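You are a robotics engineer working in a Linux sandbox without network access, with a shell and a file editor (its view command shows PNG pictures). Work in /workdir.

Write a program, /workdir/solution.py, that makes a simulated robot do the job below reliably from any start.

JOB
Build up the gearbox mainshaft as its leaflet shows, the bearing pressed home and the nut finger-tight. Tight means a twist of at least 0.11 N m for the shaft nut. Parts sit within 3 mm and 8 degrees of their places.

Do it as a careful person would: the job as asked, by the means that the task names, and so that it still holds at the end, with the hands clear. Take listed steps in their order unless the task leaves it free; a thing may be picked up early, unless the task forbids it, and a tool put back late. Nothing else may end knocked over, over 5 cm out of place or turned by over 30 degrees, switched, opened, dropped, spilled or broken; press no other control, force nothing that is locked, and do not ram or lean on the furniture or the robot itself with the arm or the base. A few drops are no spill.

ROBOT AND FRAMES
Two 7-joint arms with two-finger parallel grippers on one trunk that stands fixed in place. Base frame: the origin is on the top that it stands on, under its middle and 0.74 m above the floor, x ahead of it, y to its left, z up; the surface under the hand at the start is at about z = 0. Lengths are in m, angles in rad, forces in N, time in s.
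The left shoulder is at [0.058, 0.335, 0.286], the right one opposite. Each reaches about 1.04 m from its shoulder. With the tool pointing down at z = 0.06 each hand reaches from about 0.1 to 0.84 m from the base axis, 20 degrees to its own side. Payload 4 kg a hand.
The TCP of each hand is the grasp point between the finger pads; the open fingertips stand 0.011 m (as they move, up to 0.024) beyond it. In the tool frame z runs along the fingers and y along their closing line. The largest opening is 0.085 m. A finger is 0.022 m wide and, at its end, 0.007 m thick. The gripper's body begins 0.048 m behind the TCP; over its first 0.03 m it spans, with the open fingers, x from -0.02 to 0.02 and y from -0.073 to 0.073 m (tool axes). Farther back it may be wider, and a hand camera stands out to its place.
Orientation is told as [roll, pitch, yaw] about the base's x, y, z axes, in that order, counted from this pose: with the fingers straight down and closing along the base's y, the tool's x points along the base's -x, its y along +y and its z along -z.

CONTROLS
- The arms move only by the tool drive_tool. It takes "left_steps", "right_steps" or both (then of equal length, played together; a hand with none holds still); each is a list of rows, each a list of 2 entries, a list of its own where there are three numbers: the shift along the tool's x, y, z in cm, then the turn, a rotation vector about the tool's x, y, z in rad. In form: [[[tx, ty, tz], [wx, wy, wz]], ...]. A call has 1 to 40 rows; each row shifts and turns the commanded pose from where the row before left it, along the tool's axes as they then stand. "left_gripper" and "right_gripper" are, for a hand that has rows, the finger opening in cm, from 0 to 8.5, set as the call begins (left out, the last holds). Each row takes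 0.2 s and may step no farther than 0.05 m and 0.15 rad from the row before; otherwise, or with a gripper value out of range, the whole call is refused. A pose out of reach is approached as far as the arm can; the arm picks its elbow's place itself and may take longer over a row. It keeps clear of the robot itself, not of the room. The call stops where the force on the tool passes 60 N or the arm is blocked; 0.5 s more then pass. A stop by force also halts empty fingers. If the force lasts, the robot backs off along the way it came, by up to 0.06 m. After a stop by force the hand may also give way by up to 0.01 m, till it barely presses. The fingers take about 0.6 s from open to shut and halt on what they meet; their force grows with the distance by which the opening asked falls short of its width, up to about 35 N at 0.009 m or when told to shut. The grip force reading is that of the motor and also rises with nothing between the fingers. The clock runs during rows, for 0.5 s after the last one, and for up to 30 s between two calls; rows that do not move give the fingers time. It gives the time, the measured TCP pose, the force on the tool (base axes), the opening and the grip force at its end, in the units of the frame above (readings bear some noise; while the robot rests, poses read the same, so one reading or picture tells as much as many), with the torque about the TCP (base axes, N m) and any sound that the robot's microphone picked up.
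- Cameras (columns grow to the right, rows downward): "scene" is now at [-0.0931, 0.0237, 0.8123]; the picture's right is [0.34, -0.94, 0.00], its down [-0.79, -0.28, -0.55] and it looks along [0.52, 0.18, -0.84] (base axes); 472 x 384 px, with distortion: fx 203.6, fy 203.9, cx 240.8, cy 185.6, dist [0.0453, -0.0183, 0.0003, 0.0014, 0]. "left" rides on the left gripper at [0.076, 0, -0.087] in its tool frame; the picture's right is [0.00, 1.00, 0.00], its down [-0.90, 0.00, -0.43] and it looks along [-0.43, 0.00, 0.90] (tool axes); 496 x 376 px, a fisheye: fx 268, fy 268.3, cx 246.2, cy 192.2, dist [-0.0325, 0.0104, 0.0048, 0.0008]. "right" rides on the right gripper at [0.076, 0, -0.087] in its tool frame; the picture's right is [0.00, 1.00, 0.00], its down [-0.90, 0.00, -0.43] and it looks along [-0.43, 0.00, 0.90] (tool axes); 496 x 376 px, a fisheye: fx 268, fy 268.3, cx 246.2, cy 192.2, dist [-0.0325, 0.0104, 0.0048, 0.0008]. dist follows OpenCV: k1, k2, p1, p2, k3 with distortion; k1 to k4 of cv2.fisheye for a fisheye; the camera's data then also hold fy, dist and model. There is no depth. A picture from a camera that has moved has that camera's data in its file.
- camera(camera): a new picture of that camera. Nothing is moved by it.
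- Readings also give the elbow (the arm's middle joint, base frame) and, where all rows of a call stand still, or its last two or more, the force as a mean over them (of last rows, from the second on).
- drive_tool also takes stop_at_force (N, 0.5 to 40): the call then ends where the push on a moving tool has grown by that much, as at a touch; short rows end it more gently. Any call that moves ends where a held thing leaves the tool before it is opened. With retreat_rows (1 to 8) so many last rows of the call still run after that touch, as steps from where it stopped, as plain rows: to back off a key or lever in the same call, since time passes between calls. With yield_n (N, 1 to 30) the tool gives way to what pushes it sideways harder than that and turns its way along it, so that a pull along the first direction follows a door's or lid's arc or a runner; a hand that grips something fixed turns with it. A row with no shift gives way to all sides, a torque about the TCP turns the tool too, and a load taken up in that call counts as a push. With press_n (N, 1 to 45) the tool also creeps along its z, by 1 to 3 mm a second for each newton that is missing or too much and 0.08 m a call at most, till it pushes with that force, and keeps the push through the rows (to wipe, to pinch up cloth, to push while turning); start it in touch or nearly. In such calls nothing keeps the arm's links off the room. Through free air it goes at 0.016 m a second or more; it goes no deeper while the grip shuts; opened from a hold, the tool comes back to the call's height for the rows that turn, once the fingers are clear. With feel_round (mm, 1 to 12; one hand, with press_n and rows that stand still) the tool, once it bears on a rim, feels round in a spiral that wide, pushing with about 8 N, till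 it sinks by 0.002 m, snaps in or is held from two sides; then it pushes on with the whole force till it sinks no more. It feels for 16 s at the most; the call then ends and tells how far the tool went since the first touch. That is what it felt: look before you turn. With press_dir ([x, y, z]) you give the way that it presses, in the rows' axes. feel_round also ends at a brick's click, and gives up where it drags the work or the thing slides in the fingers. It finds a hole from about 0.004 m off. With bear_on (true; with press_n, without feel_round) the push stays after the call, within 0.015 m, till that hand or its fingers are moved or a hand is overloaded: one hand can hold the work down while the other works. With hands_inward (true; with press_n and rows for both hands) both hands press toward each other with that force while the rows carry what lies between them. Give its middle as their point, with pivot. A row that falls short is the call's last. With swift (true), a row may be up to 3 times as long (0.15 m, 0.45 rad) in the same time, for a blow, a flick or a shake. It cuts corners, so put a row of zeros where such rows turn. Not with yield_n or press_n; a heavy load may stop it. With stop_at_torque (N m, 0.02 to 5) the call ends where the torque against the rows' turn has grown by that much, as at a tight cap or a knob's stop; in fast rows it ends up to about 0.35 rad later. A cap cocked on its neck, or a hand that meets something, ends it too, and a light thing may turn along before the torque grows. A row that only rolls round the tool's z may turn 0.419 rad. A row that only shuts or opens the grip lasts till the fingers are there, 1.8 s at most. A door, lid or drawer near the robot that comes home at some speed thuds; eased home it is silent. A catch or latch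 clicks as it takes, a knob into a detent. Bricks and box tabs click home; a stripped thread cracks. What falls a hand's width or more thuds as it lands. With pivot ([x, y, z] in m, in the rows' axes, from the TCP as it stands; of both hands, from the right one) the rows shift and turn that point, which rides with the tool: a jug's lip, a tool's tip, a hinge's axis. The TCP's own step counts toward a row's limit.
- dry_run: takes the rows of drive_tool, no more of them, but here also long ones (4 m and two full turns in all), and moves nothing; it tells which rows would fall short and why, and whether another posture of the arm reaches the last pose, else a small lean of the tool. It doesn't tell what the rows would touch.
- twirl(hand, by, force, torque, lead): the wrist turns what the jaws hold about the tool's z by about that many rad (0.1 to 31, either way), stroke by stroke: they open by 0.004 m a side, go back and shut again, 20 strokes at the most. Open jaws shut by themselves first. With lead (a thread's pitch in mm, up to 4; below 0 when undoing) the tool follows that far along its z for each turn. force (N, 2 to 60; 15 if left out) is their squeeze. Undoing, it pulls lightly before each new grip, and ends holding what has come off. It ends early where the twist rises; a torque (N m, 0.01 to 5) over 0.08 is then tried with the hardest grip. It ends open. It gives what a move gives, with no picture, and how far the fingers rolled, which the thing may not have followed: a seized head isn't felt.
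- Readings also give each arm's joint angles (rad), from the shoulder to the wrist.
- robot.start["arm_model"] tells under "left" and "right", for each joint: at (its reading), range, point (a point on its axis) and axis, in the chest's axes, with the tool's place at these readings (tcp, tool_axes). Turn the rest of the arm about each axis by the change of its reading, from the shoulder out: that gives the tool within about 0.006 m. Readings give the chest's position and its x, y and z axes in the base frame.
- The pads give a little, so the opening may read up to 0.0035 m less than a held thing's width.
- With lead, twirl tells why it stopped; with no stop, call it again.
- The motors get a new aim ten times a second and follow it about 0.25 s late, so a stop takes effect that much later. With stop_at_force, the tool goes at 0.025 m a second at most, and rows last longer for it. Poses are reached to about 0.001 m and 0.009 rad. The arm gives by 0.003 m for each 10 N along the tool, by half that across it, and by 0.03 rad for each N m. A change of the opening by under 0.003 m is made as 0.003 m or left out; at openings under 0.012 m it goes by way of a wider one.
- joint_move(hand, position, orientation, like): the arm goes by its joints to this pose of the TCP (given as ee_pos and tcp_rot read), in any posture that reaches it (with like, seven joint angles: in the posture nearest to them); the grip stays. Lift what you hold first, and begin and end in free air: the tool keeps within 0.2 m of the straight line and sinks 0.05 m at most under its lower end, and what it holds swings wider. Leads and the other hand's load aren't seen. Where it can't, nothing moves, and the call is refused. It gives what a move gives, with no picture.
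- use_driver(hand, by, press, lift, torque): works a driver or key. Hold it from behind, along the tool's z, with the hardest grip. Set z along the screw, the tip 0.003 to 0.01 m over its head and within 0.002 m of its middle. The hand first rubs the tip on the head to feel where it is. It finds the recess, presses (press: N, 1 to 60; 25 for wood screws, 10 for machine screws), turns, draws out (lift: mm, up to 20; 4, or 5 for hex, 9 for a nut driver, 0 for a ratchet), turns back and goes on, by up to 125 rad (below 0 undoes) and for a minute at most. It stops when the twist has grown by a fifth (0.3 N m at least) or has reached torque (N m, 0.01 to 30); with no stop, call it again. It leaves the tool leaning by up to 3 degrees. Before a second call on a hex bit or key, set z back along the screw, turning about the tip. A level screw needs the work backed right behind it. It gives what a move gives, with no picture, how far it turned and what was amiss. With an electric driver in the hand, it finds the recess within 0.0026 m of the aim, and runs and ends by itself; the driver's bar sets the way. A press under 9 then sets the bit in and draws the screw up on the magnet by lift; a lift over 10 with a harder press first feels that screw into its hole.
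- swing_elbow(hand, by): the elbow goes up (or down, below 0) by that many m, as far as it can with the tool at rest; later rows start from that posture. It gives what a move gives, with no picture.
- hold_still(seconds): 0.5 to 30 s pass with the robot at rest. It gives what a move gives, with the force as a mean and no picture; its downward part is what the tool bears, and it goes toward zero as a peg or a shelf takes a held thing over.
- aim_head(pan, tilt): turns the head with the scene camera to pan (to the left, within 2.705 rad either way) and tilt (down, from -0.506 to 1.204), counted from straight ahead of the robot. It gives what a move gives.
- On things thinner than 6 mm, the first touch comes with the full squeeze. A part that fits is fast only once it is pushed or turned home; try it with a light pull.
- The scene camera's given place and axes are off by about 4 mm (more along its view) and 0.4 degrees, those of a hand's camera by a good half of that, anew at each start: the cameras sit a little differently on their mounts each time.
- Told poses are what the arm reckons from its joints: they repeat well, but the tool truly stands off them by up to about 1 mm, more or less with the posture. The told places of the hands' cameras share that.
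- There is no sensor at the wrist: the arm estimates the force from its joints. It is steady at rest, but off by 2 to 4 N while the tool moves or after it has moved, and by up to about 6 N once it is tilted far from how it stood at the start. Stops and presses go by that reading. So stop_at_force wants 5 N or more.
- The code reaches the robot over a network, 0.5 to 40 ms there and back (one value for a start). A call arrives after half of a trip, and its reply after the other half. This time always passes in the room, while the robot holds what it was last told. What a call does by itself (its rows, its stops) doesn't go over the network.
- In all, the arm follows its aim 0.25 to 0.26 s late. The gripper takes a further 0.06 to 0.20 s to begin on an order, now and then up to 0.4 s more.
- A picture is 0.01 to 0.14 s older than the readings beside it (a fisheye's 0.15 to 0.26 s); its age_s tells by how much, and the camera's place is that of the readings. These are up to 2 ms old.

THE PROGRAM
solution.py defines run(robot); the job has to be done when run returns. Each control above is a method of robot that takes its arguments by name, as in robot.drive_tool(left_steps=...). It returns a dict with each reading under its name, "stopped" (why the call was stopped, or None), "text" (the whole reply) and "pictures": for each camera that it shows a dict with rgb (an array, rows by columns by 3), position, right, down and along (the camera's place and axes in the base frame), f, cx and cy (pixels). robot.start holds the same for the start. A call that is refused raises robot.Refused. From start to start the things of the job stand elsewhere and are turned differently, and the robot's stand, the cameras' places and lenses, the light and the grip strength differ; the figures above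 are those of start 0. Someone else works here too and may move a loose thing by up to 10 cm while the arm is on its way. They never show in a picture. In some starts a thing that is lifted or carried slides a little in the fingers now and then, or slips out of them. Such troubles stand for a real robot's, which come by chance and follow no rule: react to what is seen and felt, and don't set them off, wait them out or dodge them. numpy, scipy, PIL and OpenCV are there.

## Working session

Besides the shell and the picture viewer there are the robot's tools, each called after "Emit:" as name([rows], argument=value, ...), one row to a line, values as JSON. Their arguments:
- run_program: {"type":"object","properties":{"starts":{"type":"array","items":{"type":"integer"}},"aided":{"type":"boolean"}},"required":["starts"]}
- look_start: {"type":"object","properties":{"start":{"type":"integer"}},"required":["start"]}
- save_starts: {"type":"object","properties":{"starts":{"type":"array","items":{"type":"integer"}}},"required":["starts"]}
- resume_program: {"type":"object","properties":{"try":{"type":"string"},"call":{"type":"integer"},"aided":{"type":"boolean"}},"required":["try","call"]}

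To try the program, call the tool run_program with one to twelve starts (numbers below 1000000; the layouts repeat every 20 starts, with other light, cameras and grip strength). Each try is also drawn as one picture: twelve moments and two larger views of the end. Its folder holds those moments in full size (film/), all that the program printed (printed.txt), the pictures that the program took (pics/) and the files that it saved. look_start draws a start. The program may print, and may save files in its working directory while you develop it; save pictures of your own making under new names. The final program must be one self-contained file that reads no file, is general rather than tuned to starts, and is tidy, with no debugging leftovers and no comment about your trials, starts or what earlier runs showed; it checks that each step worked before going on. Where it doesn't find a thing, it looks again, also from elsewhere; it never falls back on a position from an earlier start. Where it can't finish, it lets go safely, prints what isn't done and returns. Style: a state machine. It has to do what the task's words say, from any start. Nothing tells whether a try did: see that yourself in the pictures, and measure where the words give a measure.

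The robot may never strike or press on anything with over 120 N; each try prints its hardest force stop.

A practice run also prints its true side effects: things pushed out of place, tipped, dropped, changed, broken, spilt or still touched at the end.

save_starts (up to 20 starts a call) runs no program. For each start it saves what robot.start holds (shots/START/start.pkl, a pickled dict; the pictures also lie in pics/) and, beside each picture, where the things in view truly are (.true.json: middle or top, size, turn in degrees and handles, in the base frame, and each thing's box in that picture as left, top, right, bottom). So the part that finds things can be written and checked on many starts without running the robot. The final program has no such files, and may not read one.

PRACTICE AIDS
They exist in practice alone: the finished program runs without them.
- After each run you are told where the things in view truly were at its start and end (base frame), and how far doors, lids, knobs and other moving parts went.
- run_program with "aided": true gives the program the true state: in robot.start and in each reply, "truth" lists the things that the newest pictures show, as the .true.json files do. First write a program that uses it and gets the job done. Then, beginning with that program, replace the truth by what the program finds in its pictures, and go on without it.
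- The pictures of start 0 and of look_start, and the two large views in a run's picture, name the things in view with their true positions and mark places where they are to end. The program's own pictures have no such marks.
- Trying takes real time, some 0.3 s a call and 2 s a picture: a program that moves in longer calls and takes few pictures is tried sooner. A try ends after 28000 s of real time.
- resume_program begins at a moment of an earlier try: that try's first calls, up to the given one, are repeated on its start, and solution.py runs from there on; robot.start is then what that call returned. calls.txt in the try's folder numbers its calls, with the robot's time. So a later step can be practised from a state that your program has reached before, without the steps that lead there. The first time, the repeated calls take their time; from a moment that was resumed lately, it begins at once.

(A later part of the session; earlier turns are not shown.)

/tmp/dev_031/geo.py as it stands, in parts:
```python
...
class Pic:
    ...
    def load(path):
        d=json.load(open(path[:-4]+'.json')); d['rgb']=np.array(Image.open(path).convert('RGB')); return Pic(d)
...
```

View /workdir/pics/m.png

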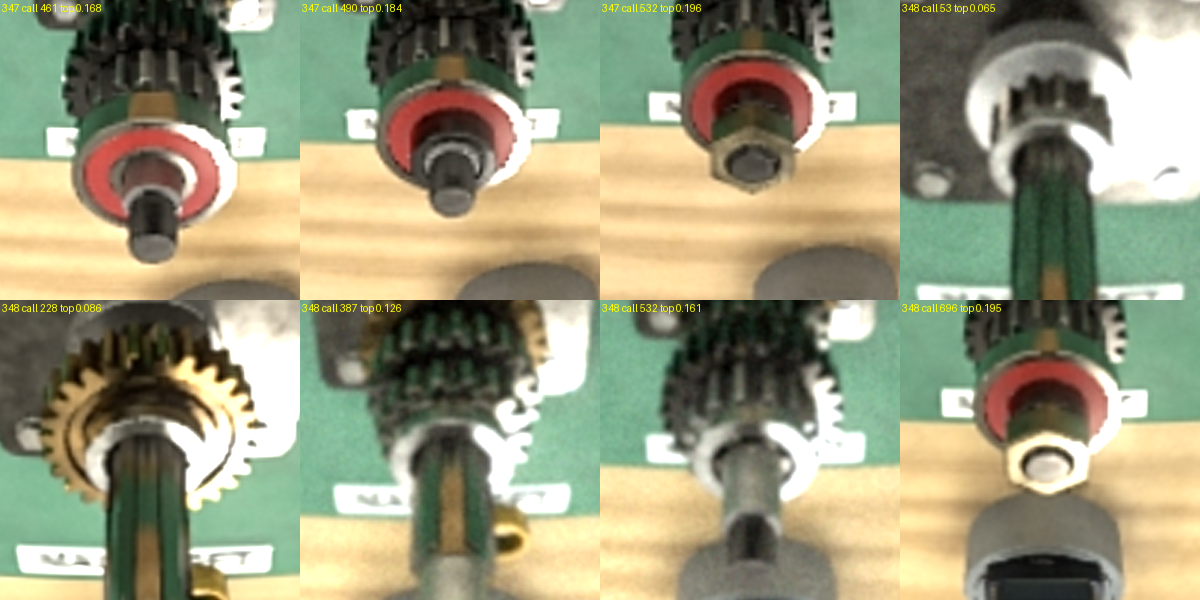

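Emit:
save_starts(starts=[355])

```text
shots/355: start.pkl, pics/000_scene.true.json, pics/000_right.true.json, pics/000_left.true.json
```

```bash
cd /workdir; python3 - <<'E'
import glob, json
for f in sorted(glob.glob('shots/355/**/*.true.json',recursive=True)+glob.glob('shots/15/**/*.true.json',recursive=True)):
    d=json.load(open(f)); L=d if isinstance(d,list) else next(v for v in d.values() if isinstance(v,list))
    for t in L:
        if 'carrier nut' in json.dumps(t): print(f,json.dumps(t)[:170])
E
cmp solution.py runs/055_start356/solution.py && echo "same as tested"
```

```text
same as tested
```

```bash
cd /workdir; grep -l "carrier nut" shots/*/pics/*.true.json | head -20; python3 - <<'E'
import glob, json
for f in sorted(glob.glob('shots/*/pics/*.true.json')):
    d=json.load(open(f)); L=d if isinstance(d,list) else next(v for v in d.values() if isinstance(v,list))
    for t in L:
        if 'carrier nut' in json.dumps(t): print(f,json.dumps(t)[:130])
E
```

```text
shots/12/pics/000_left.true.json
shots/12/pics/000_right.true.json
shots/12/pics/000_scene.true.json
shots/18/pics/000_left.true.json
shots/18/pics/000_right.true.json
shots/18/pics/000_scene.true.json
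shots/2/pics/000_left.true.json
shots/2/pics/000_right.true.json
shots/2/pics/000_scene.true.json
shots/12/pics/000_left.true.json {"name": "carrier nut", "centre": [0.41, 0.58, 0.006], "size": [0.016, 0.016, 0.011], "yaw": -90.0, "tilt": 0, "foot_top_z": [0.0,
shots/12/pics/000_right.true.json {"name": "carrier nut", "centre": [0.41, 0.58, 0.006], "size": [0.016, 0.016, 0.011], "yaw": -90.0, "tilt": 0, "foot_top_z": [0.0,
shots/12/pics/000_scene.true.json {"name": "carrier nut", "centre": [0.41, 0.58, 0.006], "size": [0.016, 0.016, 0.011], "yaw": -90.0, "tilt": 0, "foot_top_z": [0.0,
shots/18/pics/000_left.true.json {"name": "carrier nut", "centre": [0.41, 0.33, 0.006], "size": [0.016, 0.016, 0.011], "yaw": -90.0, "tilt": 0, "foot_top_z": [0.0,
shots/18/pics/000_right.true.json {"name": "carrier nut", "centre": [0.41, 0.33, 0.006], "size": [0.016, 0.016, 0.011], "yaw": -90.0, "tilt": 0, "foot_top_z": [0.0,
shots/18/pics/000_scene.true.json {"name": "carrier nut", "centre": [0.41, 0.33, 0.006], "size": [0.016, 0.016, 0.011], "yaw": -90.0, "tilt": 0, "foot_top_z": [0.0,
shots/2/pics/000_left.true.json {"name": "carrier nut", "centre": [0.41, 0.33, 0.006], "size": [0.016, 0.016, 0.011], "yaw": -90.0, "tilt": 0, "foot_top_z": [0.0,
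shots/2/pics/000_right.true.json {"name": "carrier nut", "centre": [0.41, 0.33, 0.006], "size": [0.016, 0.016, 0.011], "yaw": -90.0, "tilt": 0, "foot_top_z": [0.0,
shots/2/pics/000_scene.true.json {"name": "carrier nut", "centre": [0.41, 0.33, 0.006], "size": [0.016, 0.016, 0.011], "yaw": -90.0, "tilt": 0, "foot_top_z": [0.0,
```

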